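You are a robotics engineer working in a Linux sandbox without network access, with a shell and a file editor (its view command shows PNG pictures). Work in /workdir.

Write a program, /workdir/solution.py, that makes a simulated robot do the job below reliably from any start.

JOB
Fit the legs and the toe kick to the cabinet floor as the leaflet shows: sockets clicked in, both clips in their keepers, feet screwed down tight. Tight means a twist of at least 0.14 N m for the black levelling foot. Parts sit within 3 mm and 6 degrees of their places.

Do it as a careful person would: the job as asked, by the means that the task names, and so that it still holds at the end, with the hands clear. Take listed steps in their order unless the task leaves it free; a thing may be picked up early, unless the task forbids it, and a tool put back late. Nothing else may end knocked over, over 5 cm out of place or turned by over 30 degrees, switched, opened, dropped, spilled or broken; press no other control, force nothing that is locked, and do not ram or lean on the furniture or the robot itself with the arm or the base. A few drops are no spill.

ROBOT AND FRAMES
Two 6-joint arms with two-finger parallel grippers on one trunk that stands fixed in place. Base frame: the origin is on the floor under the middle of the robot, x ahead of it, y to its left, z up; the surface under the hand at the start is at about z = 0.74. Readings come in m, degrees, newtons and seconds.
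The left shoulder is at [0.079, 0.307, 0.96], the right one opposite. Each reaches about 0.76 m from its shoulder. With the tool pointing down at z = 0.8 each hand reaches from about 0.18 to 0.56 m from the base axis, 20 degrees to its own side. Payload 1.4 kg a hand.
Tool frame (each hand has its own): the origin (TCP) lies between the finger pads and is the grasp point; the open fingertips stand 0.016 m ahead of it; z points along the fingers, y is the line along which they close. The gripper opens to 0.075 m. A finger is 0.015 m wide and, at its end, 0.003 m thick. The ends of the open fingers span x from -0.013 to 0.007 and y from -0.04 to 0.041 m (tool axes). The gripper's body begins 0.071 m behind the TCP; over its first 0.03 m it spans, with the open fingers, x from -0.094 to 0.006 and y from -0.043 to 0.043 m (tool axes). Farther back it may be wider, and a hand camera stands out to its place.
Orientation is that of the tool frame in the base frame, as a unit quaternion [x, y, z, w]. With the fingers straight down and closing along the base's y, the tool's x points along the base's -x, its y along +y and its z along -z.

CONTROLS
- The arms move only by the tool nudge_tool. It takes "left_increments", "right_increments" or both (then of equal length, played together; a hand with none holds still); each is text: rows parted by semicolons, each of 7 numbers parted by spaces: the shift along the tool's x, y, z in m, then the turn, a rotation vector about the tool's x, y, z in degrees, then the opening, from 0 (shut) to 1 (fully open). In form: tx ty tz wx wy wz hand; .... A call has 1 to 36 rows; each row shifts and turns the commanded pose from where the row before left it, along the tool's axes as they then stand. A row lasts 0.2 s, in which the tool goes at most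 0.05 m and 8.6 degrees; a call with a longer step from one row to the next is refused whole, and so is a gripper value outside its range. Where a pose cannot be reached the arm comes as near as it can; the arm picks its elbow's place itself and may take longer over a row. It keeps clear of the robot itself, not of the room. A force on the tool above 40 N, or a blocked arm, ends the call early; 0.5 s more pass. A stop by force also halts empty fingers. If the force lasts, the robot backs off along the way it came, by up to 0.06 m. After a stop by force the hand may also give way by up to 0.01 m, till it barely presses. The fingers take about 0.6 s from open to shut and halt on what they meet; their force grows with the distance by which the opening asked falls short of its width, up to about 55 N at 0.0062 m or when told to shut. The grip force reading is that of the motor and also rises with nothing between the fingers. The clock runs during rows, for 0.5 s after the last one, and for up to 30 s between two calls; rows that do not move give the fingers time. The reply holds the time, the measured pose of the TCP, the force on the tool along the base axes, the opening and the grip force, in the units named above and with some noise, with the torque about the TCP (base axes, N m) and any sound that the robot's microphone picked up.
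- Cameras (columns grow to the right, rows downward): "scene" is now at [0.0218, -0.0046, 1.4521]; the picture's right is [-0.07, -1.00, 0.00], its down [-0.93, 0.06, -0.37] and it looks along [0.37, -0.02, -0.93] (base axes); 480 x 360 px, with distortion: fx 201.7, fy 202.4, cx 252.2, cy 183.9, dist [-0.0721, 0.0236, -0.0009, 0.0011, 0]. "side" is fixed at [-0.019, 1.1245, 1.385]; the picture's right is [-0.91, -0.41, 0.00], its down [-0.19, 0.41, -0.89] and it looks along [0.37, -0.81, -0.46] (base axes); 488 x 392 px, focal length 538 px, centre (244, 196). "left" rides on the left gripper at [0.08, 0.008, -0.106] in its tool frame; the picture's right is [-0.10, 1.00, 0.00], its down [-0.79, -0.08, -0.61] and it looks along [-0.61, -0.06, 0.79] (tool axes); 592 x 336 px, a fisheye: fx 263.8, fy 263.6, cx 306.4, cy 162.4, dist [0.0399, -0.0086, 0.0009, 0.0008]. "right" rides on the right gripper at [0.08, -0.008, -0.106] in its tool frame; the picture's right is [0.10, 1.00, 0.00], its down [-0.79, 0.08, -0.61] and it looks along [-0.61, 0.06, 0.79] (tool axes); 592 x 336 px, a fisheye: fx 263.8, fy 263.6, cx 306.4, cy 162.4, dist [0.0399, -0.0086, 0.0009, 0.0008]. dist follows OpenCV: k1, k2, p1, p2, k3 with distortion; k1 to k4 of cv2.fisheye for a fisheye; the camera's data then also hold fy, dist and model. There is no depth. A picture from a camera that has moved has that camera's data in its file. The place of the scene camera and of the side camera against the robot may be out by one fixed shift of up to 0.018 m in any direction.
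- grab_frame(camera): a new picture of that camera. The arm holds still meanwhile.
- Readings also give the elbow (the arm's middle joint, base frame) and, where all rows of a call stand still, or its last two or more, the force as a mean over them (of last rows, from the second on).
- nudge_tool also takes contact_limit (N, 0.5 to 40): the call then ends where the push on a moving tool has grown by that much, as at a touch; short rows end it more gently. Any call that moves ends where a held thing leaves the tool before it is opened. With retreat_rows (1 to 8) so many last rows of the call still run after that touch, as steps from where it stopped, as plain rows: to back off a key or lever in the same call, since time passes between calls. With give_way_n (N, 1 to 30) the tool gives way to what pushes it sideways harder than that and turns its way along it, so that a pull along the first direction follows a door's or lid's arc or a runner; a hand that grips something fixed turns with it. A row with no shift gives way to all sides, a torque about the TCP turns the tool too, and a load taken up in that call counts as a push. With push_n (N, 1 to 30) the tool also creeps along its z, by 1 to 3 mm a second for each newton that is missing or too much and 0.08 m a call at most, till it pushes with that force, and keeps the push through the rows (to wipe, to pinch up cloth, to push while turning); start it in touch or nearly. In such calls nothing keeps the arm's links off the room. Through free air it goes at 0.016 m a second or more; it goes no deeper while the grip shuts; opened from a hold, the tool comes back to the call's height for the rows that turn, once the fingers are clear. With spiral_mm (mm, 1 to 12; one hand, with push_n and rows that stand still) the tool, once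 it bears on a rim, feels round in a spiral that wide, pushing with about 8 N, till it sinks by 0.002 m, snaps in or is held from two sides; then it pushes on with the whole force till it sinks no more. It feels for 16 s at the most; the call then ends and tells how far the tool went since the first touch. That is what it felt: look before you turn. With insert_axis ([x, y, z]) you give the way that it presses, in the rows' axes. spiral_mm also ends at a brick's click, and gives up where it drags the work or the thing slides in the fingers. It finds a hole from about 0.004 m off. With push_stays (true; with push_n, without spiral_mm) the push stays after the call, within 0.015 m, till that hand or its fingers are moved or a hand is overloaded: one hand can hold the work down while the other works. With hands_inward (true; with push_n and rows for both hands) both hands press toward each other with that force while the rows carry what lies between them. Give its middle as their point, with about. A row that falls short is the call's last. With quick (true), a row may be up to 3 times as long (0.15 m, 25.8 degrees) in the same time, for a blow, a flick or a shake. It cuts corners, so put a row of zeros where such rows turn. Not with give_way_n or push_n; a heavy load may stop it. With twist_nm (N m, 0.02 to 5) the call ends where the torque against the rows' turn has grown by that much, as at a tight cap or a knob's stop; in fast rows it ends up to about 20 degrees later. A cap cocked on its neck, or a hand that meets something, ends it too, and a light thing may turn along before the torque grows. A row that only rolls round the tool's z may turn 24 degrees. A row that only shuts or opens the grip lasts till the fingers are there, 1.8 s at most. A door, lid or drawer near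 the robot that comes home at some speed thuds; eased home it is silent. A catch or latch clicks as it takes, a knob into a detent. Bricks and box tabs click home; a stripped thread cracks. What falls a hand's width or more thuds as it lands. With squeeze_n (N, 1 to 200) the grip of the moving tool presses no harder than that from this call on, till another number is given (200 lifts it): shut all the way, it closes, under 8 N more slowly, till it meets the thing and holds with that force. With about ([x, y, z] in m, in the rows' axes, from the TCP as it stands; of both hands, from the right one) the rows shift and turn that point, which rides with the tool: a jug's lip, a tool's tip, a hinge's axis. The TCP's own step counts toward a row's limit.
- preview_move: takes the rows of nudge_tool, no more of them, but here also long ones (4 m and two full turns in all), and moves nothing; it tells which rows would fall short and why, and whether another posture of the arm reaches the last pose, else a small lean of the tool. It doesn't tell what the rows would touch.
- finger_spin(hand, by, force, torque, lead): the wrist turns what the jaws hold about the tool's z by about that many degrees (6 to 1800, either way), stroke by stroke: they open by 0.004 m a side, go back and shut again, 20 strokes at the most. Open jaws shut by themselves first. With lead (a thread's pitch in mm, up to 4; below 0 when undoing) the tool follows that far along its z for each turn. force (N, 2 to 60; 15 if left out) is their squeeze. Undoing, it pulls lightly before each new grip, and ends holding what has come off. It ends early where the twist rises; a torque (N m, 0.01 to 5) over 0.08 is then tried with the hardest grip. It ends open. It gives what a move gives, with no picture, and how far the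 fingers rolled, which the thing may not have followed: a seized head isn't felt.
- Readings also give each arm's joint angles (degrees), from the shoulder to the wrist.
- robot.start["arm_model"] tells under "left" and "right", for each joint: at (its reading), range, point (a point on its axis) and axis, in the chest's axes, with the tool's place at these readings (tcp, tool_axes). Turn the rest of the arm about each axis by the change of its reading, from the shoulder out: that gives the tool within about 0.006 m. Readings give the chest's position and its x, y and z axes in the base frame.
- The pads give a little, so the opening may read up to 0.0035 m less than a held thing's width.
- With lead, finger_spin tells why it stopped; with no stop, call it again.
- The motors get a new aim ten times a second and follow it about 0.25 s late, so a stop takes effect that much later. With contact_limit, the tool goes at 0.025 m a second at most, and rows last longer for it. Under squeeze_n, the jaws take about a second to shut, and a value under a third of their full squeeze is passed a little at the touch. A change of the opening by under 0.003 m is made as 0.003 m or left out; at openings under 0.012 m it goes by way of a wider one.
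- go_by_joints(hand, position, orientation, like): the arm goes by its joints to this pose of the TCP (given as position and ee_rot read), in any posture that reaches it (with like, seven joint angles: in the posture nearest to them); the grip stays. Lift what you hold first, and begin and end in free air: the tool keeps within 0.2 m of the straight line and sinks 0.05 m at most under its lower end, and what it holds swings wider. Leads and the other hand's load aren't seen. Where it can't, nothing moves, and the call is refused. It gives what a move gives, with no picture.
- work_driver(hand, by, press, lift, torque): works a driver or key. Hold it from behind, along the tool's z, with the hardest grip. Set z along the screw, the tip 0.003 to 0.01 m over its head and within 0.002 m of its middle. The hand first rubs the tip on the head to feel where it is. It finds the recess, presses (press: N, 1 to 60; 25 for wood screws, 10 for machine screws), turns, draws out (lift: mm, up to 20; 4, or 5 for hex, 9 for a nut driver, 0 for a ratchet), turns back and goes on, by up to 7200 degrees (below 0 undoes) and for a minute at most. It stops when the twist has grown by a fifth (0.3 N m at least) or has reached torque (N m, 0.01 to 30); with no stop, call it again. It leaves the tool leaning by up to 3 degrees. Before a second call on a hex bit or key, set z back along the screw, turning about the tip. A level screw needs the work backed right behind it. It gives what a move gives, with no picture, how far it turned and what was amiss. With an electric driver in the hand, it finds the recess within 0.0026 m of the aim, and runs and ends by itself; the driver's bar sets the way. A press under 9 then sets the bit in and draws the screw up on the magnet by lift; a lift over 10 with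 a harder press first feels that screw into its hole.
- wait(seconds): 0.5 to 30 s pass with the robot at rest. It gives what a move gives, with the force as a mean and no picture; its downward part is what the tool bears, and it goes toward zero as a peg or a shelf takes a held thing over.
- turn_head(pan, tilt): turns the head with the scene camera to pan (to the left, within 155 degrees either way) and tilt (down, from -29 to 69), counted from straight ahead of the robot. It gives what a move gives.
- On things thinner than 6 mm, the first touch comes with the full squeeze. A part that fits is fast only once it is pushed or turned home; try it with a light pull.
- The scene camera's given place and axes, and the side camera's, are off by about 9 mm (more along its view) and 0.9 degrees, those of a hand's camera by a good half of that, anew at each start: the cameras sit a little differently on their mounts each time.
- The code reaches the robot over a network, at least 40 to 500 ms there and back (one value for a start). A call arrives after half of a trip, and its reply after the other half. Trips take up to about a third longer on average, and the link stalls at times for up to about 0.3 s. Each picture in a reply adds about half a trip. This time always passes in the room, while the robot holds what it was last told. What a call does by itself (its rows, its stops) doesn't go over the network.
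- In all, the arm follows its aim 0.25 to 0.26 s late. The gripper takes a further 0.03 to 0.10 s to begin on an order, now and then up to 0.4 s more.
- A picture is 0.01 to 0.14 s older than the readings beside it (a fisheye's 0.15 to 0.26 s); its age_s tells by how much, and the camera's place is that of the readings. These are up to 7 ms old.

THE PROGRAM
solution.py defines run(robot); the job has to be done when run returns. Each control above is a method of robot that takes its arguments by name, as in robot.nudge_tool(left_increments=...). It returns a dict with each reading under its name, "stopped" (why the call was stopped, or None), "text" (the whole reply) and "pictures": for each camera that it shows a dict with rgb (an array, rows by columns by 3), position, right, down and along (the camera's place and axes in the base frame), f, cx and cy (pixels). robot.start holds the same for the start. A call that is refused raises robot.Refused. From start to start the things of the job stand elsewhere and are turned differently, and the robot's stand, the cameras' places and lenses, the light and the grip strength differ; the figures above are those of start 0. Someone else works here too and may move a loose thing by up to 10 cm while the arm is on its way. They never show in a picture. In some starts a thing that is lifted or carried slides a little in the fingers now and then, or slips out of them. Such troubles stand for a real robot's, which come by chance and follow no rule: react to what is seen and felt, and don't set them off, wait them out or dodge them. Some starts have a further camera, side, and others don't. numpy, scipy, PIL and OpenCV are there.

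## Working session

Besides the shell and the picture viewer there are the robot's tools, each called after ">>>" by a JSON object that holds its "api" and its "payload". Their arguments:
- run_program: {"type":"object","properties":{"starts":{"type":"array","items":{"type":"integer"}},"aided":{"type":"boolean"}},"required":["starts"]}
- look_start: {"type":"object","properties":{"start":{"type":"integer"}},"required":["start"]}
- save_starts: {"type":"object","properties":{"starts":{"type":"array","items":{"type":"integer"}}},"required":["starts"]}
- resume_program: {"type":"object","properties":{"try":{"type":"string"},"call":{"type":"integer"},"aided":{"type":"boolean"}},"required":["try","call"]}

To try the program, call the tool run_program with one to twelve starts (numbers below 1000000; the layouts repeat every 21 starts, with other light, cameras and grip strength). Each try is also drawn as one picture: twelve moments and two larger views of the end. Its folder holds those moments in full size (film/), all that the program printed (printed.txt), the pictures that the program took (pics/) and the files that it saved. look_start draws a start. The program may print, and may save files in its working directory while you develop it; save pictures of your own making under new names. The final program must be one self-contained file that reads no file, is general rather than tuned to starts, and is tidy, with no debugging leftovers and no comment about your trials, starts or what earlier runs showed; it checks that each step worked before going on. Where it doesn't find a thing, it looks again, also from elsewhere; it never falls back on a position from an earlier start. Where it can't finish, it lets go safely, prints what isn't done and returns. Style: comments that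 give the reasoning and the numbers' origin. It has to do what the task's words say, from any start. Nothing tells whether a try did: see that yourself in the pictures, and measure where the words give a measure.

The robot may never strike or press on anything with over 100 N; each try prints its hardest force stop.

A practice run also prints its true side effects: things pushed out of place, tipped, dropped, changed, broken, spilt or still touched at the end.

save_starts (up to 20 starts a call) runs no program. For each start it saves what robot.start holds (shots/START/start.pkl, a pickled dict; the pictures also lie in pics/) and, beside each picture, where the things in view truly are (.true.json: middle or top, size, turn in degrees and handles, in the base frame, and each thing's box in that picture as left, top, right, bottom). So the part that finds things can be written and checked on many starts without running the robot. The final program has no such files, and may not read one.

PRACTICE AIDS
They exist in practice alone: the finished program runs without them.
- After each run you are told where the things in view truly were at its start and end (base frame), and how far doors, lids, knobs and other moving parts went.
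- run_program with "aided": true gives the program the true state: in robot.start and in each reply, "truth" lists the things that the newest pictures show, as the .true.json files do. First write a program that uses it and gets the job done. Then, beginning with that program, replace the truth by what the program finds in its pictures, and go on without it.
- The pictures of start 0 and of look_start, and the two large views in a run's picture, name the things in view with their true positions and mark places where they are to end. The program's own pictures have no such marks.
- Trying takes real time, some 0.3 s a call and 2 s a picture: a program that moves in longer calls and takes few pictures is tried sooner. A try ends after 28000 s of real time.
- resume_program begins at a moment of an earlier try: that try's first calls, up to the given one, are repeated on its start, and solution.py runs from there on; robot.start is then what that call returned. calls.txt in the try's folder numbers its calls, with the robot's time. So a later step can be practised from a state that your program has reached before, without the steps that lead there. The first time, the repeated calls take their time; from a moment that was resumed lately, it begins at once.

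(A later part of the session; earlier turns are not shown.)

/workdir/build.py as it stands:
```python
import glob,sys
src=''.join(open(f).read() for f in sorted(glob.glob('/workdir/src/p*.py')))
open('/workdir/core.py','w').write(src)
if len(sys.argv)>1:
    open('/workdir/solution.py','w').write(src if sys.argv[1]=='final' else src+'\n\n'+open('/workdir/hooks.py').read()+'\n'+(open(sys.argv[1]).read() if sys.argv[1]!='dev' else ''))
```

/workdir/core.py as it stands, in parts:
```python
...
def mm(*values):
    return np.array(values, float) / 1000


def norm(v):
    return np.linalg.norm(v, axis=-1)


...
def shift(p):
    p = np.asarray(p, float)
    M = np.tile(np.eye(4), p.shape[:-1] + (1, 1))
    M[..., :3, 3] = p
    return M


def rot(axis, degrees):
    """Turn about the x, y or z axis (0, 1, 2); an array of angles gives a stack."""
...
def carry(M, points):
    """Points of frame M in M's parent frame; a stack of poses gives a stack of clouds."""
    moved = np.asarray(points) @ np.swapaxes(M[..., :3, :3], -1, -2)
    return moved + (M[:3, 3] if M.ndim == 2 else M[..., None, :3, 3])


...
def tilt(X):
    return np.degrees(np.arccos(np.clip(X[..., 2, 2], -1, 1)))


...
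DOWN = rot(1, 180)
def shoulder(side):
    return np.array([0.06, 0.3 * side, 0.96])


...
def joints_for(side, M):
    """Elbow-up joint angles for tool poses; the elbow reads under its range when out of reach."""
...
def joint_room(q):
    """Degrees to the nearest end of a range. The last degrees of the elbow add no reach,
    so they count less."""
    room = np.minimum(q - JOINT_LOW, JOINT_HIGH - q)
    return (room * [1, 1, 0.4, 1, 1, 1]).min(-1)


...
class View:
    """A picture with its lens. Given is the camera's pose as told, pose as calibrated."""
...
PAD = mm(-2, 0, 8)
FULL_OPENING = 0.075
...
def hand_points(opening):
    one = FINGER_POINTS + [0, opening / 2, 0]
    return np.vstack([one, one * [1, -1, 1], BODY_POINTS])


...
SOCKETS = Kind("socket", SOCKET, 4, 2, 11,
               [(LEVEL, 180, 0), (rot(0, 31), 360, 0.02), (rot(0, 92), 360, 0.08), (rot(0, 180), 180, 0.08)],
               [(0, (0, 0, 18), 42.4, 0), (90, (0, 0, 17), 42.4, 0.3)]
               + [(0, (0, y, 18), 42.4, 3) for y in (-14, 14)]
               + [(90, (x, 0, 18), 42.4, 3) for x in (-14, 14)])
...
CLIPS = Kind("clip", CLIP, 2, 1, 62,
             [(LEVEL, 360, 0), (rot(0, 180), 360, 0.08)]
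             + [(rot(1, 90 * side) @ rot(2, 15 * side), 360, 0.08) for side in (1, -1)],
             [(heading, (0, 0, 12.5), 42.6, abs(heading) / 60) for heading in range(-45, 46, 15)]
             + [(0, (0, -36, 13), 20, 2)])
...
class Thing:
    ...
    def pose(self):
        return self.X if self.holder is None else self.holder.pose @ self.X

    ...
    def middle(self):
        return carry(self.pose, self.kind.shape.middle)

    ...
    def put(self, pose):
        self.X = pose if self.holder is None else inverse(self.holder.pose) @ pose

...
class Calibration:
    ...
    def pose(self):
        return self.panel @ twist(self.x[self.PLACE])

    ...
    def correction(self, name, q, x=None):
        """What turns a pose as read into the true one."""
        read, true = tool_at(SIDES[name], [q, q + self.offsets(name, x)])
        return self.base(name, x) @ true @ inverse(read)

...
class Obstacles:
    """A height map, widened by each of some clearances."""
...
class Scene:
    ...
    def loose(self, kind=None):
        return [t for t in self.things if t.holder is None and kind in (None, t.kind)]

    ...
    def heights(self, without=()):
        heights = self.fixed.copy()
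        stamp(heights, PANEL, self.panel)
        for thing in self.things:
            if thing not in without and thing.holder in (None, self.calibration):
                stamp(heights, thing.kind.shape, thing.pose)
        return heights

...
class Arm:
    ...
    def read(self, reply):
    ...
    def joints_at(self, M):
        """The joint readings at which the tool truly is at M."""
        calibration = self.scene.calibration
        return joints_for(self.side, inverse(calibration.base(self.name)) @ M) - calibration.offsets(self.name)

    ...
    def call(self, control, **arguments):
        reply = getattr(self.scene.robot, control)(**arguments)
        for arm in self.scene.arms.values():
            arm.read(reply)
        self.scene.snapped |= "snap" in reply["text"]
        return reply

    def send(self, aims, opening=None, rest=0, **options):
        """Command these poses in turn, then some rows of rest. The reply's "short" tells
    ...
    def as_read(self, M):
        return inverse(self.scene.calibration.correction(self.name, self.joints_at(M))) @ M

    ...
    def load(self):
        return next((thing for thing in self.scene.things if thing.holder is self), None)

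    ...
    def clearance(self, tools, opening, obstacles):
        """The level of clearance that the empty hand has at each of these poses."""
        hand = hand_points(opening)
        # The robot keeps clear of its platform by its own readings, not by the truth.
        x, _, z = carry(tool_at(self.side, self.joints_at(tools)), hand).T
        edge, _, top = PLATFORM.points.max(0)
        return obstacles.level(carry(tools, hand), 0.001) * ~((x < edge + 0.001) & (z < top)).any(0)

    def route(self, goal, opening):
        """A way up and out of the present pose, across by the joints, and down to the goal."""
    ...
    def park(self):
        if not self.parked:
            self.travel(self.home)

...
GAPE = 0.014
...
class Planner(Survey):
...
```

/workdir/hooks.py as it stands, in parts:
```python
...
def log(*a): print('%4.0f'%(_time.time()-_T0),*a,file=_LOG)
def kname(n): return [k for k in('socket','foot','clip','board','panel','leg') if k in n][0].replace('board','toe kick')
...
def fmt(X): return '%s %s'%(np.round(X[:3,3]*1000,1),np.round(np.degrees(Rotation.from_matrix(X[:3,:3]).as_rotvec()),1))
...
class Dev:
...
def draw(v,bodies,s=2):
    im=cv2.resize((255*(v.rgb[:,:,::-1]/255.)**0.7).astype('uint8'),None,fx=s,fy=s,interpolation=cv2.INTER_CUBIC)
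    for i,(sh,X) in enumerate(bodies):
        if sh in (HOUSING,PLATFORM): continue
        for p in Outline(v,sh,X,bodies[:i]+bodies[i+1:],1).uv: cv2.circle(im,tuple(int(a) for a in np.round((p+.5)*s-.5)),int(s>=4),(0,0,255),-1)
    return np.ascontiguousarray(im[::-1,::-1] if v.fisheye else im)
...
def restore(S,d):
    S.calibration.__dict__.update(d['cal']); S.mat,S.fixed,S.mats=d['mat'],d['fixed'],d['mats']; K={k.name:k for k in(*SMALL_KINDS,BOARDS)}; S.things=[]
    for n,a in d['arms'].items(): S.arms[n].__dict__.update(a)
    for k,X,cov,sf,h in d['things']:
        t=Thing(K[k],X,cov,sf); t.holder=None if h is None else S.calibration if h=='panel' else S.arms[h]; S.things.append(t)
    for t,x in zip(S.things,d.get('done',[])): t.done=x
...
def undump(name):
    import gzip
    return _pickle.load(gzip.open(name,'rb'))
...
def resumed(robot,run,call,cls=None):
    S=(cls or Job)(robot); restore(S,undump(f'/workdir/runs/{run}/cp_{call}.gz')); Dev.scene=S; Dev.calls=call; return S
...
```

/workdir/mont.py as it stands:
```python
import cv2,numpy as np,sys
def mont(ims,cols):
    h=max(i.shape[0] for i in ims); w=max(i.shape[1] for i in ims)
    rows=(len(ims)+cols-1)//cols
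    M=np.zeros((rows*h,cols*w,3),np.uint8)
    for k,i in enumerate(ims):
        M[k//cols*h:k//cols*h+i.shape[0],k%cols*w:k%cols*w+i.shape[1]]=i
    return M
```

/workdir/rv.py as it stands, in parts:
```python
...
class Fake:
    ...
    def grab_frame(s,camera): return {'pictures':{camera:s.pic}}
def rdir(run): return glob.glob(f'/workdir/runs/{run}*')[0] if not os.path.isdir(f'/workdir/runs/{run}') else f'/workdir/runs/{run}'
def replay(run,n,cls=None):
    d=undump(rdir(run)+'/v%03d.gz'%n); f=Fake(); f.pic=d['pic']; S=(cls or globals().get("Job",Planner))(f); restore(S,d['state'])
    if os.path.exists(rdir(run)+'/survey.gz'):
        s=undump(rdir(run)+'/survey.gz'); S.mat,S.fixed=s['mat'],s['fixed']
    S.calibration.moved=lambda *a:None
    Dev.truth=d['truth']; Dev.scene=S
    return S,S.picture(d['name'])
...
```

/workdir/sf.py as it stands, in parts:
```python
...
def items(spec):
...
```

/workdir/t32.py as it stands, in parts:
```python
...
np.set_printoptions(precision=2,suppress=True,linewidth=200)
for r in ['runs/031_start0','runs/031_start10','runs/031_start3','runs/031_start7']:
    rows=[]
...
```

>>> {"api": "resume_program", "payload": {"try": "031_start3", "call": 276}}

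```text
start 3: the program ran to its end; ended at 770 s after 12 calls; force stops 0; side effects: none; picture: runs/033_start3/film.png
truly, at the start (base frame, m): cabinet floor panel middle [0.46, 0.04, 0.749], turned -90.0 degrees; grey cabinet leg middle [0.554, 0.307, 0.779], turned 77.0 degrees; grey cabinet leg middle [0.638, 0.191, 0.779], turned -94.0 degrees; grey cabinet leg middle [0.382, -0.33, 0.779], turned -45.0 degrees; grey cabinet leg middle [0.525, -0.431, 0.779], turned 146.0 degrees; blue toe kick clip middle [0.649, 0.358, 0.75], turned -92.0 degrees; blue toe kick clip middle [0.502, -0.347, 0.75], turned 95.0 degrees; brown toe kick board middle [0.256, 0.048, 0.782], turned 82.0 degrees; black leg socket middle [0.288, -0.215, 0.756], turned 146.0 degrees; black levelling foot middle [0.269, 0.315, 0.755], turned 24.0 degrees; black leg socket middle [0.716, -0.294, 0.756], turned 66.0 degrees; black levelling foot middle [0.437, 0.541, 0.755], turned 172.0 degrees; black leg socket middle [0.51, -0.235, 0.759], turned -90.0 degrees; black levelling foot middle [0.62, 0.5, 0.755], turned 180.0 degrees; black leg socket middle [0.59, -0.235, 0.759], turned -90.0 degrees; black levelling foot middle [0.375, 0.312, 0.755], turned -97.0 degrees
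truly, at the end (base frame, m): cabinet floor panel middle [0.46, 0.04, 0.749], turned -90.0 degrees; grey cabinet leg middle [0.54, 0.17, 0.803], turned 91.0 degrees; grey cabinet leg middle [0.638, 0.191, 0.779], turned -94.0 degrees; grey cabinet leg middle [0.54, -0.09, 0.803], turned 91.0 degrees; grey cabinet leg middle [0.415, 0.17, 0.803], turned 180.0 degrees; blue toe kick clip middle [0.649, 0.358, 0.75], turned -92.0 degrees; blue toe kick clip middle [0.502, -0.347, 0.75], turned 95.0 degrees; brown toe kick board middle [0.256, 0.048, 0.782], turned 82.0 degrees; black leg socket middle [0.54, 0.17, 0.764], turned -90.0 degrees; black levelling foot middle [0.269, 0.315, 0.755], turned 24.0 degrees; black leg socket middle [0.415, -0.09, 0.764], turned 90.0 degrees; black levelling foot middle [0.437, 0.541, 0.755], turned 172.0 degrees; black leg socket middle [0.54, -0.09, 0.764], turned -90.0 degrees; black levelling foot middle [0.62, 0.5, 0.755], turned 180.0 degrees; black leg socket middle [0.415, 0.17, 0.764], turned -91.0 degrees; black levelling foot middle [0.375, 0.312, 0.755], turned -97.0 degrees
```

```bash
cd /workdir; cut -c1-300 runs/033_start3/log.txt; cp runs/033_start3/p.png tmp/a.png; tail -16 runs/033_start3/calls.txt
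```

```text
   4 way [580.  345.6 898.5] [  3.8 156.1  -1.9] [ 6.3 54.  45.1 60.9 -6.3 -7.8]
   4 way [589.  327.9 893.1] [  6.7 155.3  -2.4] [ 4.4 55.7 43.5 60.2 -6.5 -8. ]
   4 way [597.3 309.7 887.6] [  9.6 154.3  -3. ] [ 2.5 57.3 41.8 59.4 -6.6 -8.2]
   4 way [604.7 290.9 882. ] [ 12.5 153.3  -3.6] [ 0.6 59.  40.1 58.6 -6.8 -8.4]
   4 way [611.3 271.7 876.4] [ 15.4 152.3  -4.2] [-1.3 60.6 38.4 57.8 -6.9 -8.6]
   4 way [617.  252.  870.7] [ 18.2 151.2  -4.9] [-3.2 62.3 36.7 57.1 -7.1 -8.8]
   4 way [621.8 232.  864.9] [ 21.  150.1  -5.6] [-5.1 64.  35.  56.3 -7.2 -9. ]
   4 way [625.7 211.6 859. ] [ 23.8 148.9  -6.3] [-7.  65.6 33.3 55.5 -7.4 -9.2]
   4 way [628.6 190.9 853.1] [ 26.5 147.7  -7. ] [-9.  67.3 31.6 54.7 -7.5 -9.4]
   7 reply 30 6.7999999999999545 [631.  196.3 852.7] [ 25.9 151.7  -9.7] [-8.9 67.5 30.2 56.4 -7.2 -8.8]
  11 None 0.167 [524.2 246.5 911.2] [101.   64.2  40.8]
  11 None 0.188 [524.3 246.5 911.1] [101.   64.2  40.8]
  11 None 0.169 [524.3 246.5 911.1] [101.   64.2  40.8]
  11 None 0.193 [524.3 246.5 911.1] [101.   64.2  40.8]
  14 way [579.9 345.4 898.4] [  3.8 156.2  -1.9] [ 6.3 54.  45.2 60.9 -6.3 -7.8]
  14 way [589.  327.7 893. ] [  6.7 155.3  -2.5] [ 4.4 55.7 43.5 60.1 -6.5 -8. ]
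  14 way [597.2 309.5 887.5] [  9.6 154.3  -3. ] [ 2.5 57.3 41.8 59.4 -6.6 -8.2]
  14 way [604.6 290.8 881.9] [ 12.5 153.3  -3.6] [ 0.6 59.  40.1 58.6 -6.8 -8.4]
  14 way [611.2 271.6 876.3] [ 15.4 152.3  -4.3] [-1.3 60.6 38.4 57.8 -6.9 -8.6]
  14 way [617.  251.9 870.6] [ 18.2 151.2  -4.9] [-3.2 62.3 36.7 57.  -7.1 -8.8]
  14 way [621.8 231.9 864.8] [ 21.  150.1  -5.6] [-5.1 64.  35.  56.3 -7.2 -9. ]
  14 way [625.7 211.6 859. ] [ 23.8 148.9  -6.3] [-7.  65.6 33.3 55.5 -7.4 -9.2]
  14 way [628.6 190.9 853.1] [ 26.5 147.7  -7. ] [-9.  67.3 31.6 54.7 -7.5 -9.4]
  16 reply 30 7.2000000000000455 [633.  196.3 851.5] [ 25.7 151.4  -9.6] [-8.9 68.  29.6 56.3 -7.2 -8.7]
  20 None 0.191 [525.2 246.8 909.5] [100.9  64.3  41. ]
  20 None 0.182 [525.2 246.8 909.5] [100.9  64.3  41. ]
  20 None 0.196 [525.2 246.8 909.4] [100.9  64.3  41. ]
  20 None 0.177 [525.2 246.8 909.4] [100.9  64.3  41. ]
273 720.4 s grab_frame
274 729.3 s nudge_tool
275 731.7 s nudge_tool
276 738.9 s nudge_tool
277 746.1 s nudge_tool
278 752.9 s nudge_tool
279 753.0 s grab_frame
280 753.4 s grab_frame
281 753.6 s grab_frame
282 753.9 s grab_frame
283 761.3 s nudge_tool
284 768.5 s nudge_tool
285 768.7 s grab_frame
286 769.0 s grab_frame
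287 769.2 s grab_frame
288 769.5 s grab_frame
```

View /workdir/tmp/a.png

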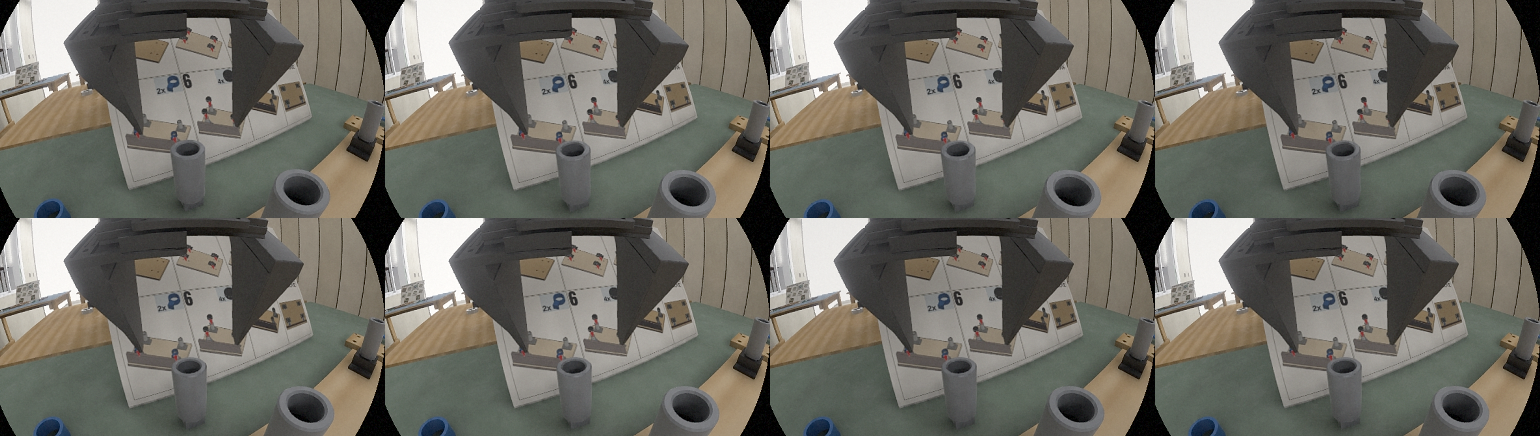

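```bash
cd /workdir; cat > e7.py <<'E'
@guarded
def run(robot):
    S=resumed(robot,'031_start3',277); Dev.calls=276
    A=S.arms['left']; A.read(robot.start); aim=undump('/workdir/runs/031_start3/v052.gz')['state']['arms']['left']['aim']
    log(fmt(aim),joints_for(1,aim))
    goal=S.calibration.correction('left',joints_for(1,aim))@aim
    ims=[]
    for dx,rest in ((0,0),(0,2),(0.004,0),(0.004,2),(0.008,2)):
        A.park()
        way=A.route(shift([dx,0,0])@goal,FULL_OPENING)
        for M in way[-2:]: log('way',fmt(A.as_read(M)),joints_for(1,A.as_read(M)))
        t0=Dev.t
        r=A.send([A.as_read(M) for M in way],rest=rest); log('reply',len(way),Dev.t-t0,fmt(A.read_pose),A.joints,r['short'],r.get('left_mean force'),A.force)
        P=[robot.grab_frame(camera='left') for k in range(5)]
        row=[]
        for r in P:
            p=r['pictures']['left']; v=View(p); log(r.get('t'),p['age_s'],fmt(v.given)); row.append(draw(v,[],0.5))
        ims.append(np.hstack(row))
    cv2.imwrite('p.png',np.vstack(ims))
E
python3 build.py e7.py
```

```text
(no output)
```

>>> {"api": "resume_program", "payload": {"try": "031_start3", "call": 276}}

```text
start 3: the program ran to its end; ended at 817 s after 35 calls; force stops 0; side effects: none; picture: runs/034_start3/film.png
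truly, at the start (base frame, m): cabinet floor panel middle [0.46, 0.04, 0.749], turned -90.0 degrees; grey cabinet leg middle [0.554, 0.307, 0.779], turned 77.0 degrees; grey cabinet leg middle [0.638, 0.191, 0.779], turned -94.0 degrees; grey cabinet leg middle [0.382, -0.33, 0.779], turned -45.0 degrees; grey cabinet leg middle [0.525, -0.431, 0.779], turned 146.0 degrees; blue toe kick clip middle [0.649, 0.358, 0.75], turned -92.0 degrees; blue toe kick clip middle [0.502, -0.347, 0.75], turned 95.0 degrees; brown toe kick board middle [0.256, 0.048, 0.782], turned 82.0 degrees; black leg socket middle [0.288, -0.215, 0.756], turned 146.0 degrees; black levelling foot middle [0.269, 0.315, 0.755], turned 24.0 degrees; black leg socket middle [0.716, -0.294, 0.756], turned 66.0 degrees; black levelling foot middle [0.437, 0.541, 0.755], turned 172.0 degrees; black leg socket middle [0.51, -0.235, 0.759], turned -90.0 degrees; black levelling foot middle [0.62, 0.5, 0.755], turned 180.0 degrees; black leg socket middle [0.59, -0.235, 0.759], turned -90.0 degrees; black levelling foot middle [0.375, 0.312, 0.755], turned -97.0 degrees
truly, at the end (base frame, m): cabinet floor panel middle [0.46, 0.04, 0.749], turned -90.0 degrees; grey cabinet leg middle [0.54, 0.17, 0.803], turned 91.0 degrees; grey cabinet leg middle [0.638, 0.191, 0.779], turned -94.0 degrees; grey cabinet leg middle [0.54, -0.09, 0.803], turned 91.0 degrees; grey cabinet leg middle [0.415, 0.17, 0.803], turned 180.0 degrees; blue toe kick clip middle [0.649, 0.358, 0.75], turned -92.0 degrees; blue toe kick clip middle [0.502, -0.347, 0.75], turned 95.0 degrees; brown toe kick board middle [0.256, 0.048, 0.782], turned 82.0 degrees; black leg socket middle [0.54, 0.17, 0.764], turned -90.0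 degrees; black levelling foot middle [0.269, 0.315, 0.755], turned 24.0 degrees; black leg socket middle [0.415, -0.09, 0.764], turned 90.0 degrees; black levelling foot middle [0.437, 0.541, 0.755], turned 172.0 degrees; black leg socket middle [0.54, -0.09, 0.764], turned -90.0 degrees; black levelling foot middle [0.62, 0.5, 0.755], turned 180.0 degrees; black leg socket middle [0.415, 0.17, 0.764], turned -91.0 degrees; black levelling foot middle [0.375, 0.312, 0.755], turned -97.0 degrees
```

```bash
cd /workdir; cut -c1-300 runs/034_start3/log.txt; cp runs/034_start3/p.png tmp/a.png
```

```text
   2 [633.1 194.9 849.2] [ 26.8 151.   -9.9] [-9.  67.3 31.6 54.7 -7.5 -9.4]
   4 way [630.  215.1 855.1] [ 24.  152.2  -9.3] [-7.  65.6 33.3 55.5 -7.4 -9.2]
   4 way [633.1 194.9 849.2] [ 26.8 151.   -9.9] [-9.  67.3 31.6 54.7 -7.5 -9.4]
   6 reply 30 6.7999999999999545 [631.1 196.4 852. ] [ 25.7 151.9  -9.8] [-8.9 67.9 29.6 56.8 -7.3 -8.7] False None [-3.7 -0.5  0.5]
  11 None 0.174 [525.1 246.6 911.6] [100.8  64.2  40.8]
  11 None 0.188 [525.  246.6 911.4] [100.8  64.2  40.8]
  11 None 0.179 [525.  246.6 911.3] [100.8  64.2  40.8]
  11 None 0.18 [525.  246.6 911.3] [100.8  64.2  40.8]
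  11 None 0.194 [525.  246.6 911.3] [100.8  64.2  40.8]
  14 way [630.  215.1 855.1] [ 24.  152.2  -9.3] [-7.  65.6 33.3 55.5 -7.4 -9.2]
  14 way [633.1 194.9 849.2] [ 26.8 151.   -9.9] [-9.  67.3 31.6 54.7 -7.5 -9.4]
  17 reply 30 7.199999999999932 [632.7 196.4 852.5] [ 25.9 151.4  -9.6] [-8.9 67.8 29.9 56.3 -7.3 -9. ] False [-1.64, 0.12, 0.87] [-2.9 -0.1  1.6]
  21 None 0.172 [525.7 247.4 910.7] [100.8  63.9  40.9]
  21 None 0.196 [525.7 247.4 910.6] [100.8  63.9  40.9]
  21 None 0.187 [525.7 247.4 910.6] [100.8  63.9  40.9]
  21 None 0.178 [525.7 247.4 910.6] [100.8  63.9  40.9]
  21 None 0.169 [525.7 247.4 910.6] [100.8  63.9  40.9]
  24 way [634.3 215.2 855.2] [ 24.  152.2  -9.3] [-7.  68.9 26.8 58.7 -7.4 -9.3]
  24 way [637.1 194.9 849.2] [ 26.8 151.   -9.9] [-8.9 70.6 25.  58.  -7.6 -9.5]
  26 reply 30 6.899999999999977 [643.4 194.1 857.4] [ 25.6 149.8  -9.4] [-8.9 73.9 16.9 61.5 -7.  -8.6] False None [-1.7  1.1  0.6]
  31 None 0.177 [534.5 245.  909. ] [99.9 63.3 42. ]
  31 None 0.168 [534.1 245.4 907.7] [100.1  63.4  41.8]
  31 None 0.192 [533.3 245.3 908. ] [100.2  63.5  41.6]
  31 None 0.183 [533.3 245.3 908. ] [100.2  63.6  41.6]
  31 None 0.194 [533.3 245.3 908. ] [100.2  63.6  41.6]
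  34 way [634.3 215.3 855.3] [ 24.  152.2  -9.3] [-7.  68.9 26.8 58.7 -7.4 -9.3]
  34 way [637.1 194.9 849.2] [ 26.8 151.   -9.9] [-8.9 70.6 25.  58.  -7.6 -9.5]
  37 reply 30 7.199999999999932 [636.8 197.3 847.6] [ 25.8 151.9  -9.5] [-8.7 73.7 19.  61.6 -7.2 -8.9] False [1.36, -0.58, -0.6] [ 2.4 -0.6 -0.9]
  42 None 0.182 [529.7 248.  906.5] [101.1  64.5  40.7]
  42 None 0.196 [529.9 248.  906.4] [101.1  64.4  40.7]
  42 None 0.184 [529.9 248.  906.4] [101.1  64.4  40.8]
  42 None 0.175 [529.5 248.  905.6] [101.2  64.6  40.6]
  42 None 0.166 [529.4 248.  905.5] [101.3  64.6  40.6]
  45 way [639.1 195.2 851.4] [ 26.8 151.  -10. ] [-8.8 75.7 14.2 63.7 -7.6 -9.5]
  45 way [640.8 194.9 849. ] [ 26.8 151.  -10. ] [-8.8 76.2 13.2 64.2 -7.6 -9.5]
  47   call 306 nudge_tool {} left hand out of reach, approached as far as the arm can: row 27 (row 27: the arm can't take that pose from this posture; short by 0.009 m and 1.0 degrees)
  47 reply 29 6.2000000000000455 [637.8 222.5 861.1] [ 22.  152.3  -9. ] [-6.2 73.2 17.  64.1 -7.3 -8.6] True None [-1.9  0.5 -0.7]
  52 None 0.184 [529.1 268.2 921. ] [99.5 67.  42.5]
  52 None 0.172 [529.1 268.2 921. ] [99.5 67.  42.5]
  52 None 0.186 [529.1 268.2 921. ] [99.5 67.  42.5]
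  52 None 0.187 [529.1 268.2 921. ] [99.5 67.  42.5]
  52 None 0.178 [529.1 268.2 921. ] [99.5 67.  42.5]
```

View /workdir/tmp/a.png

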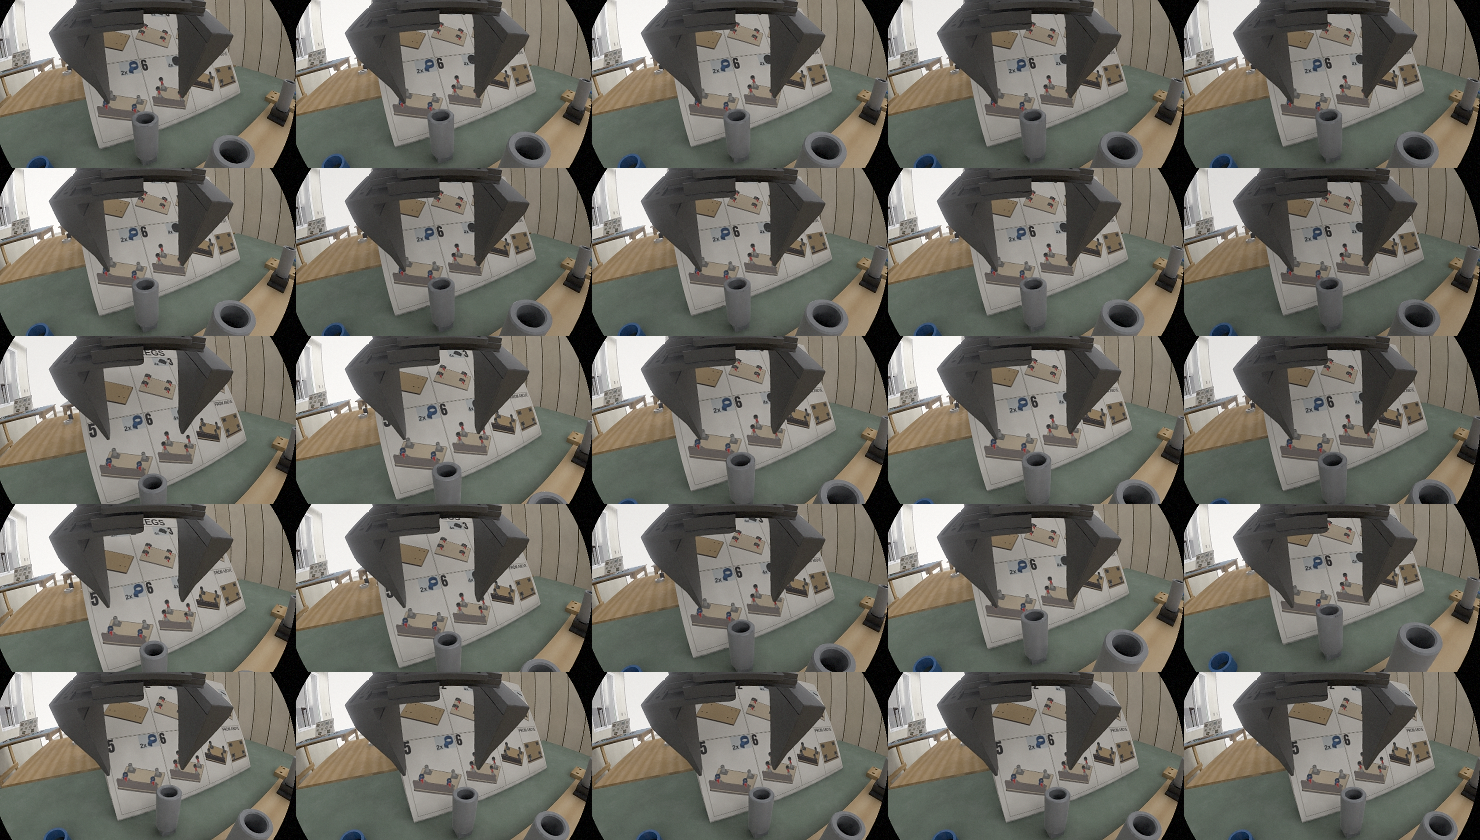

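```bash
cd /workdir; cat > e7.py <<'E'
@guarded
def run(robot):
    S=resumed(robot,'031_start3',277); Dev.calls=276
    A=S.arms['left']; A.read(robot.start); aim=undump('/workdir/runs/031_start3/v052.gz')['state']['arms']['left']['aim']
    goal=S.calibration.correction('left',joints_for(1,aim))@aim
    ims=[]
    for dx,rest in ((0.004,0),(0.004,2)):
        A.park()
        way=A.route(shift([dx,0,0])@goal,FULL_OPENING)
        r=A.send([A.as_read(M) for M in way],rest=rest); log('reply',len(way),fmt(A.read_pose),A.joints,r['short'],r.get('left_mean force'),A.force)
        P=[robot.grab_frame(camera=c) for c in ('scene','left','scene')]
        for k in range(4): r=A.call('wait',seconds=0.5); log('wait',fmt(A.read_pose),A.joints,A.force)
        P+=[robot.grab_frame(camera=c) for c in ('scene','left')]
        row=[]
        for r in P:
            c,p=list(r['pictures'].items())[0]; v=View(p); log(c,p['age_s'],fmt(v.given))
            row.append(cv2.resize(draw(v,[],1)[20:160,120:260] if c=='scene' else draw(v,[],1)[:,128:464],(300,300),interpolation=cv2.INTER_CUBIC))
        ims.append(np.hstack(row))
    cv2.imwrite('p.png',np.vstack(ims))
E
python3 build.py e7.py
```

```text
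(no output)
```

>>> {"api": "resume_program", "payload": {"try": "031_start3", "call": 276}}

```text
start 3: the program ran to its end; ended at 780 s after 22 calls; force stops 0; side effects: none; picture: runs/035_start3/film.png
truly, at the start (base frame, m): cabinet floor panel middle [0.46, 0.04, 0.749], turned -90.0 degrees; grey cabinet leg middle [0.554, 0.307, 0.779], turned 77.0 degrees; grey cabinet leg middle [0.638, 0.191, 0.779], turned -94.0 degrees; grey cabinet leg middle [0.382, -0.33, 0.779], turned -45.0 degrees; grey cabinet leg middle [0.525, -0.431, 0.779], turned 146.0 degrees; blue toe kick clip middle [0.649, 0.358, 0.75], turned -92.0 degrees; blue toe kick clip middle [0.502, -0.347, 0.75], turned 95.0 degrees; brown toe kick board middle [0.256, 0.048, 0.782], turned 82.0 degrees; black leg socket middle [0.288, -0.215, 0.756], turned 146.0 degrees; black levelling foot middle [0.269, 0.315, 0.755], turned 24.0 degrees; black leg socket middle [0.716, -0.294, 0.756], turned 66.0 degrees; black levelling foot middle [0.437, 0.541, 0.755], turned 172.0 degrees; black leg socket middle [0.51, -0.235, 0.759], turned -90.0 degrees; black levelling foot middle [0.62, 0.5, 0.755], turned 180.0 degrees; black leg socket middle [0.59, -0.235, 0.759], turned -90.0 degrees; black levelling foot middle [0.375, 0.312, 0.755], turned -97.0 degrees
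truly, at the end (base frame, m): cabinet floor panel middle [0.46, 0.04, 0.749], turned -90.0 degrees; grey cabinet leg middle [0.54, 0.17, 0.803], turned 91.0 degrees; grey cabinet leg middle [0.638, 0.191, 0.779], turned -94.0 degrees; grey cabinet leg middle [0.54, -0.09, 0.803], turned 91.0 degrees; grey cabinet leg middle [0.415, 0.17, 0.803], turned 180.0 degrees; blue toe kick clip middle [0.649, 0.358, 0.75], turned -92.0 degrees; blue toe kick clip middle [0.502, -0.347, 0.75], turned 95.0 degrees; brown toe kick board middle [0.256, 0.048, 0.782], turned 82.0 degrees; black leg socket middle [0.54, 0.17, 0.764], turned -90.0 degrees; black levelling foot middle [0.269, 0.315, 0.755], turned 24.0 degrees; black leg socket middle [0.415, -0.09, 0.764], turned 90.0 degrees; black levelling foot middle [0.437, 0.541, 0.755], turned 172.0 degrees; black leg socket middle [0.54, -0.09, 0.764], turned -90.0 degrees; black levelling foot middle [0.62, 0.5, 0.755], turned 180.0 degrees; black leg socket middle [0.415, 0.17, 0.764], turned -91.0 degrees; black levelling foot middle [0.375, 0.312, 0.755], turned -97.0 degrees
```

```bash
cd /workdir; cut -c1-300 runs/035_start3/log.txt; cp runs/035_start3/p.png tmp/a.png
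```

```text
   7 reply 30 [633.5 195.9 846.3] [ 25.9 152.6  -9.7] [-8.9 73.2 20.  61.7 -7.1 -8.8] False None [ 3.4 -1.3 -0.3]
  10 wait [634.6 195.6 846.2] [ 26.  152.3  -9.7] [-8.9 72.9 20.9 61.  -7.1 -8.9] [ 3.3 -0.2 -0.1]
  10 wait [634.6 195.6 846.2] [ 26.  152.2  -9.7] [-8.9 72.9 20.9 61.  -7.1 -8.9] [ 3.3 -1.1  0.1]
  11 wait [634.6 195.6 846.3] [ 26.  152.2  -9.7] [-8.9 72.9 20.9 61.  -7.2 -8.9] [ 3.   0.6 -0.9]
  11 wait [634.6 195.6 846.4] [ 26.  152.2  -9.7] [-8.9 72.8 20.9 61.  -7.2 -8.9] [ 2.6 -0.8 -0.4]
  13 scene 0.028 [  32.9   -0.  1460.1] [-111.6  111.6  -27.8]
  13 left 0.188 [528.2 246.4 906.9] [101.4  64.5  40.5]
  13 scene 0.043 [  32.8   -0.  1460.1] [-111.6  111.6  -27.8]
  13 scene 0.043 [  32.8   -0.  1460.1] [-111.6  111.6  -27.8]
  13 left 0.17 [527.7 246.5 906.2] [101.5  64.6  40.3]
  18 reply 30 [636.9 196.5 847.6] [ 25.9 151.5  -9.6] [-8.8 71.9 22.7 59.4 -7.2 -8.9] False [2.85, -0.56, -0.18] [ 4.1  0.  -0.8]
  21 wait [636.2 196.6 846.2] [ 26.  151.8  -9.7] [-8.8 71.9 23.  59.4 -7.2 -8.9] [ 3.5  0.  -0.6]
  21 wait [636.2 196.6 846.3] [ 26.  151.8  -9.7] [-8.8 71.8 23.  59.4 -7.2 -8.9] [ 4.1 -0.7  0.1]
  22 wait [636.2 196.6 846.3] [ 25.9 151.7  -9.7] [-8.8 71.8 23.  59.4 -7.2 -8.9] [ 3.4 -0.7 -1.1]
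  22 wait [636.2 196.6 846.4] [ 25.9 151.7  -9.7] [-8.8 71.8 23.  59.4 -7.2 -8.9] [ 3.5 -1.1 -1.2]
  24 scene 0.029 [  32.8   -0.  1460.1] [-111.6  111.6  -27.8]
  24 left 0.179 [529.4 247.6 905.5] [101.1  64.3  40.8]
  24 scene 0.044 [  32.8   -0.  1460.1] [-111.6  111.6  -27.8]
  24 scene 0.031 [  32.8   -0.  1460.1] [-111.6  111.6  -27.8]
  24 left 0.181 [529.1 247.6 905.3] [101.1  64.4  40.7]
```

View /workdir/tmp/a.png

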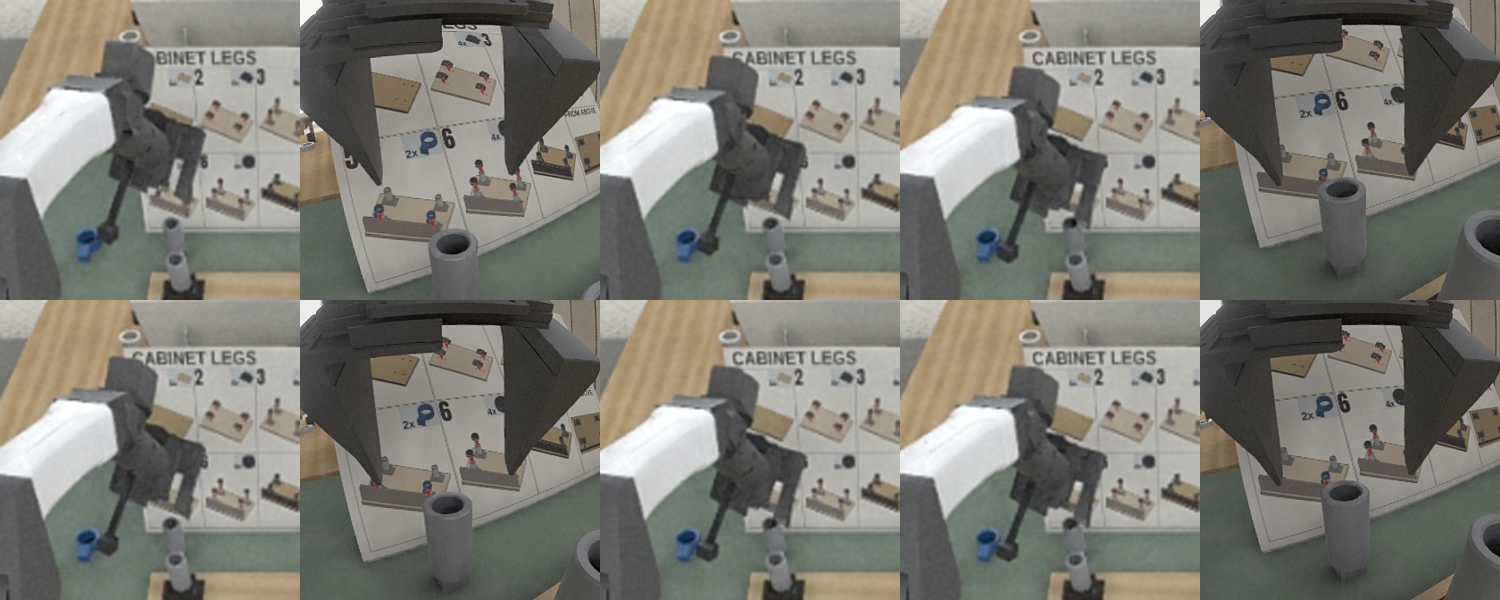

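```bash
cd /workdir; cat > t33.py <<'E'
from rv import *
import json
for s in range(21):
    T={}
    for f in glob.glob(f'/workdir/shots/{s}/pics/*.true.json'):
        for t in json.load(open(f))['things']: T[(t['name'],tuple(t['centre']))]=t
    out=[]
    for t in T.values():
        c=np.array(t['centre']); r=min(norm(c[:2]-shoulder(k)[:2]) for k in(1,-1))
        if 'panel' in t['name']: P=t; continue
        if r>0.62 or c[0]<0.25: out.append((r,'%s(%d,%d) r%d y%d t%d'%(kname(t['name']),c[0]*1000,c[1]*1000,r*1000,t['yaw'],t['tilt'])))
    print(s,len(T),'panel',P['centre'][:2],P['yaw'],'; '.join(o for r,o in sorted(out,reverse=True)))
E
python3 t33.py
```

```text
0 16 panel [0.513, -0.071] -95.0 socket(785,-345) r726 y161 t0; foot(698,61) r681 y177 t0; clip(680,-411) r629 y116 t0
1 16 panel [0.448, 0.055] -86.0 leg(732,-266) r672 y-26 t0; foot(639,60) r626 y21 t0; leg(684,356) r626 y-36 t0; clip(666,449) r624 y136 t0; leg(249,-212) r208 y28 t0
2 16 panel [0.414, 0.094] 90.0 leg(682,429) r635 y-175 t0; foot(247,508) r279 y-140 t45; socket(208,-102) r247 y68 t0; toe kick(217,145) r220 y-80 t0; socket(227,-268) r170 y96 t0
3 16 panel [0.46, 0.04] -90.0 socket(716,-294) r656 y66 t0
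4 16 panel [0.47, -0.078] -92.0 leg(736,-221) r680 y-172 t0
5 16 panel [0.514, 0.037] -91.0 socket(793,-238) r735 y17 t0; socket(712,-312) r652 y-3 t0; socket(689,-145) r647 y125 t0; leg(666,-434) r620 y-156 t0
6 16 panel [0.449, 0.066] -84.0 foot(713,291) r653 y-1 t0
7 16 panel [0.466, -0.081] -89.0 clip(682,-356) r624 y88 t0
8 16 panel [0.403, 0.046] -87.0 toe kick(207,35) r303 y92 t0; socket(235,-357) r184 y-167 t0
9 16 panel [0.489, -0.064] -93.0 leg(722,-457) r680 y-126 t0; foot(726,293) r666 y103 t0
10 16 panel [0.508, 0.037] -94.0 foot(713,307) r653 y-102 t0; socket(692,-328) r632 y-88 t0
11 16 panel [0.418, 0.02] -91.0 leg(684,317) r624 y95 t0; toe kick(237,33) r320 y95 t0; socket(217,-215) r178 y-108 t0
12 16 panel [0.452, -0.064] 89.0 foot(237,225) r192 y71 t0; socket(243,-257) r187 y-161 t0
13 16 panel [0.519, 0.038] -92.0 socket(763,-252) r704 y-4 t0; leg(701,109) r668 y-44 t0; socket(694,-119) r659 y-67 t0; foot(679,341) r620 y-70 t0
14 16 panel [0.525, 0.102] 85.0 clip(804,373) r747 y98 t0; socket(781,-167) r733 y-1 t0; clip(697,-261) r638 y129 t0
15 16 panel [0.458, 0.022] -94.0 socket(641,-24) r643 y77 t0
16 16 panel [0.462, -0.073] -85.0 socket(739,-431) r691 y51 t0
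17 16 panel [0.41, 0.09] -90.0 foot(681,360) r623 y-6 t0; leg(236,587) r336 y38 t0; toe kick(244,56) r305 y93 t0; socket(218,-211) r181 y46 t0
18 16 panel [0.41, 0.04] -90.0 clip(709,-275) r649 y-18 t0; leg(674,411) r623 y-47 t0; foot(225,505) r263 y146 t0; toe kick(188,118) r222 y-88 t0; leg(240,-173) r220 y-56 t0; leg(196,421) r182 y-167 t0; socket(211,-245) r160 y-21 t0
19 16 panel [0.414, -0.046] -90.0 toe kick(230,58) r295 y-91 t0; socket(209,-204) r177 y-45 t0; foot(193,315) r133 y105 t0
20 16 panel [0.541, -0.022] 92.0 
```

```bash
cd /workdir; python3 -c "
import cv2,glob
from mont import mont
ims=[]
for s in (0,5,13,14,16,18):
    im=cv2.imread(glob.glob(f'shots/{s}/pics/*scene.png')[0])[10:230,90:420]; im=cv2.resize(im,None,fx=2.2,fy=2.2,interpolation=cv2.INTER_CUBIC); cv2.putText(im,str(s),(5,20),0,0.8,(0,255,255),2); ims.append(im)
cv2.imwrite('tmp/a.png',mont(ims,2))"
```

```text
(no output)
```

View /workdir/tmp/a.png

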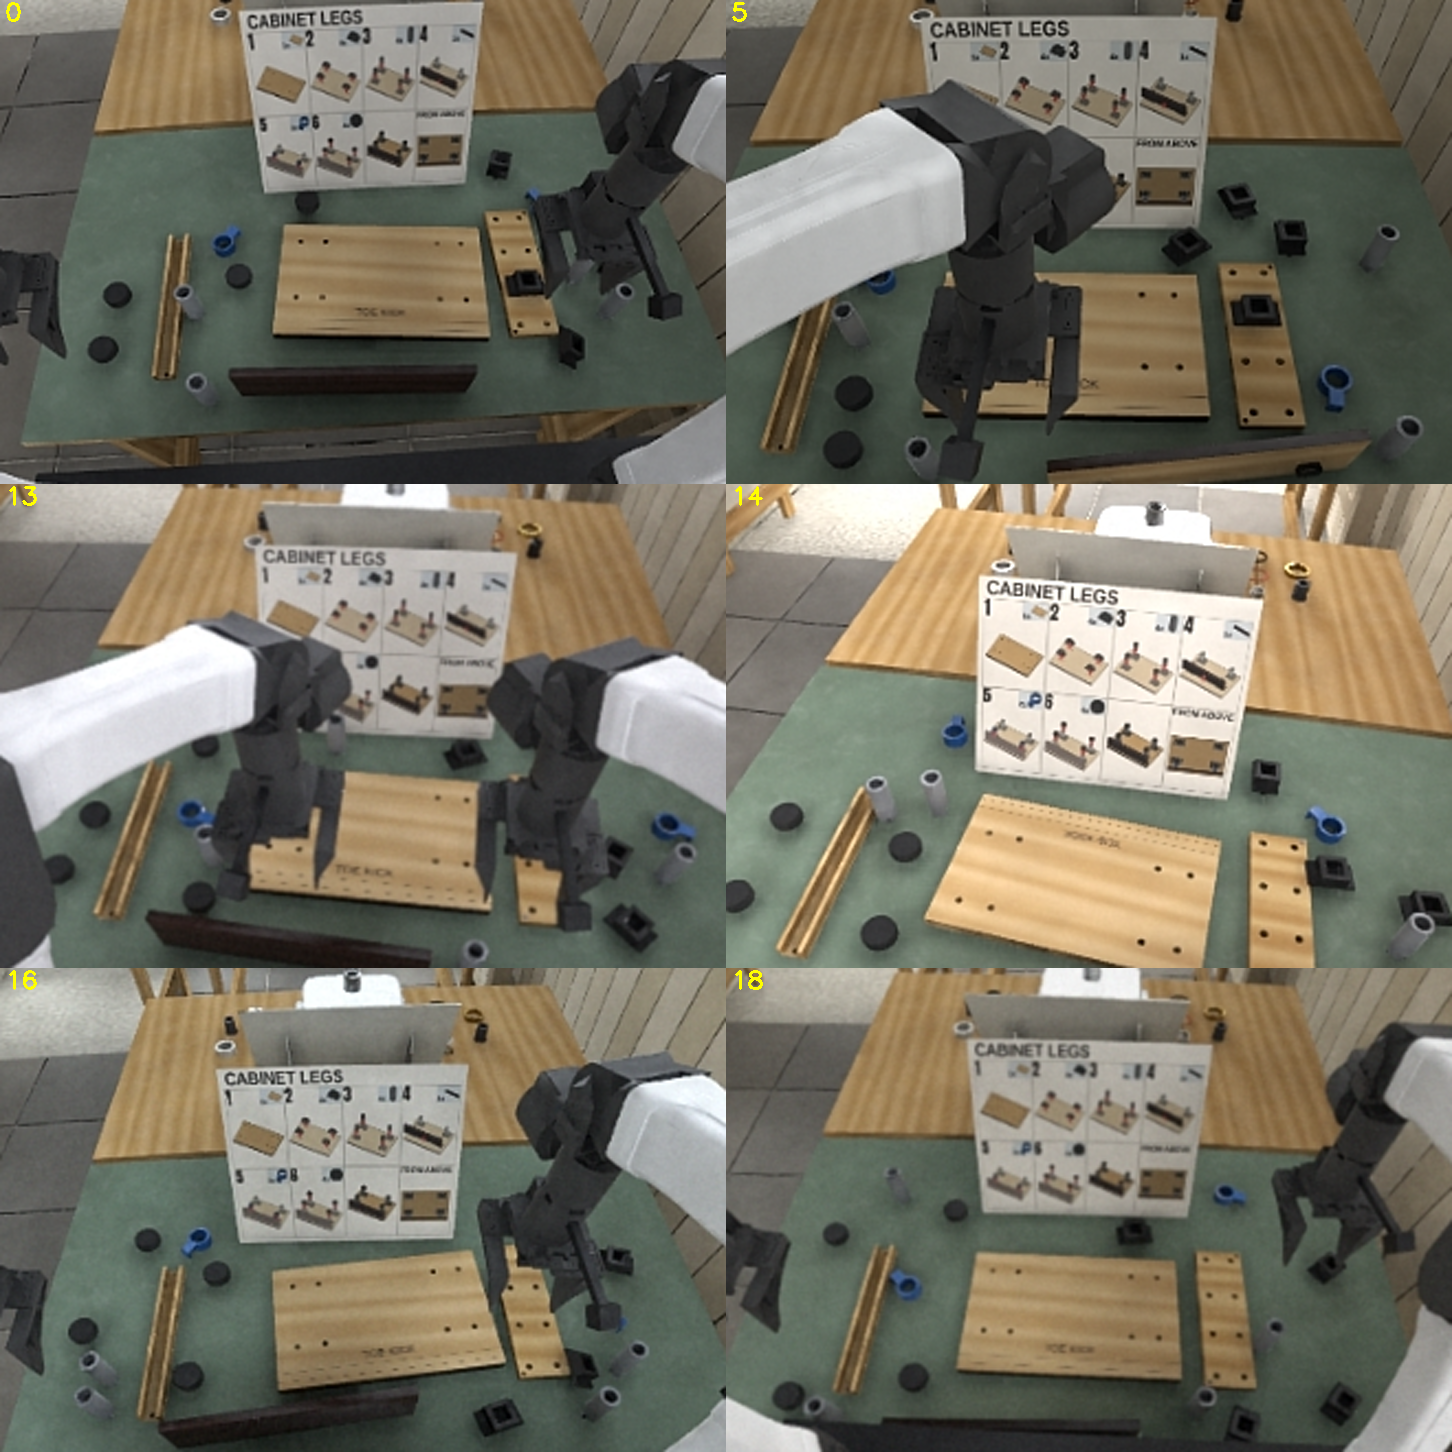

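```bash
cd /workdir; ls runs/*/survey.gz; cat > t34.py <<'E'
from rv import *
def search(S,thing,pinches,top=6,elbow=20):
    kind=thing.kind; obs=Obstacles(S.heights([t for t in S.things])); res=[]
    hulls=[ConvexHull(s.points).equations for s in kind.shape.solids]
    for (heading,tau,point,width) in pinches:
      for flip in (0,180):
        ring=shift(mm(*point))@rot(2,heading-90)@rot(0,tau)@rot(2,flip)@rot(1,-np.arange(-90,90,2.5))@DOWN@shift(-PAD)
        cloud=carry(ring,hand_points(width/1000+0.004))
        inside=np.any([(cloud@h[:,:3].T+h[:,3]).max(-1).min(-1)<0.0007 for h in hulls],0)
        ring=ring[~inside]
        for A in kind.alike:
            tools=thing.pose@A@ring
            for arm in S.arms.values():
                q=arm.joints_at(tools); ok=(joint_room(q)>2)&(q[:,2]>elbow)
                if not ok.any(): continue
                lv=arm.clearance(tools[ok],width/1000+GAPE,obs)
                for M,qq,l in zip(tools[ok],q[ok],lv):
                    if l>0: res.append((qq[2],l,arm.name,heading,tau,point,round(180-tilt(M)),round(qq[5])))
    res.sort(key=lambda r:-r[0])
    best={}
    for r in res: best.setdefault((r[3] if kind is SOCKETS else 0,abs(r[4])),r)
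    for k in sorted(best): print('   elbow %.0f level %d'%best[k][:2],*best[k][2:])
import json
for run,lay in (('031_start0',0),('031_start5',5)):
    S=Planner(Fake()); restore(S,undump(rdir(run)+'/survey.gz'))
    t=max(S.loose(SOCKETS),key=lambda t:t.middle[0]); print(run,fmt(t.pose))
    search(S,t,[(h,tau,(x,y,z),42.4*np.cos(np.radians(tau))+abs(tau)*0.22) for h in (90,0) for tau in(-40,-30,-20,-10,0,10,20,30,40) for z in (14,18) for x,y in ([(-16,0),(16,0)] if h==90 else [(0,16),(0,-16)])])
    c=S.loose(CLIPS)[0]; c.put(shift([0.793,0.371,0.74])@rot(2,98)); S.fixed[:]=0.74;print('clip')
    search(S,c,[(a,tau,(19*np.cos(np.radians(a)),19*np.sin(np.radians(a)),z),5+abs(tau)*0.15) for a in range(0,360,15) for tau in(-40,-30,-20,-10,0,10,20,30,40) for z in (14,)])
E
python3 t34.py
```

```text
runs/010_start2/survey.gz
runs/010_start3/survey.gz
runs/011_start0/survey.gz
runs/011_start12/survey.gz
runs/011_start14/survey.gz
runs/011_start2/survey.gz
runs/011_start5/survey.gz
runs/012_start3/survey.gz
runs/012_start8/survey.gz
runs/019_start3/survey.gz
runs/019_start8/survey.gz
runs/031_start0/survey.gz
runs/031_start1/survey.gz
runs/031_start10/survey.gz
runs/031_start11/survey.gz
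runs/031_start12/survey.gz
runs/031_start2/survey.gz
runs/031_start3/survey.gz
runs/031_start4/survey.gz
runs/031_start5/survey.gz
runs/031_start6/survey.gz
runs/031_start7/survey.gz
runs/031_start9/survey.gz
031_start0 [ 769.  -340.5  749.5] [  3.2  -3.8 165.7]
clip
031_start5 [ 789.7 -236.1  748.8] [ 0.2  1.2 17.1]
clip
```

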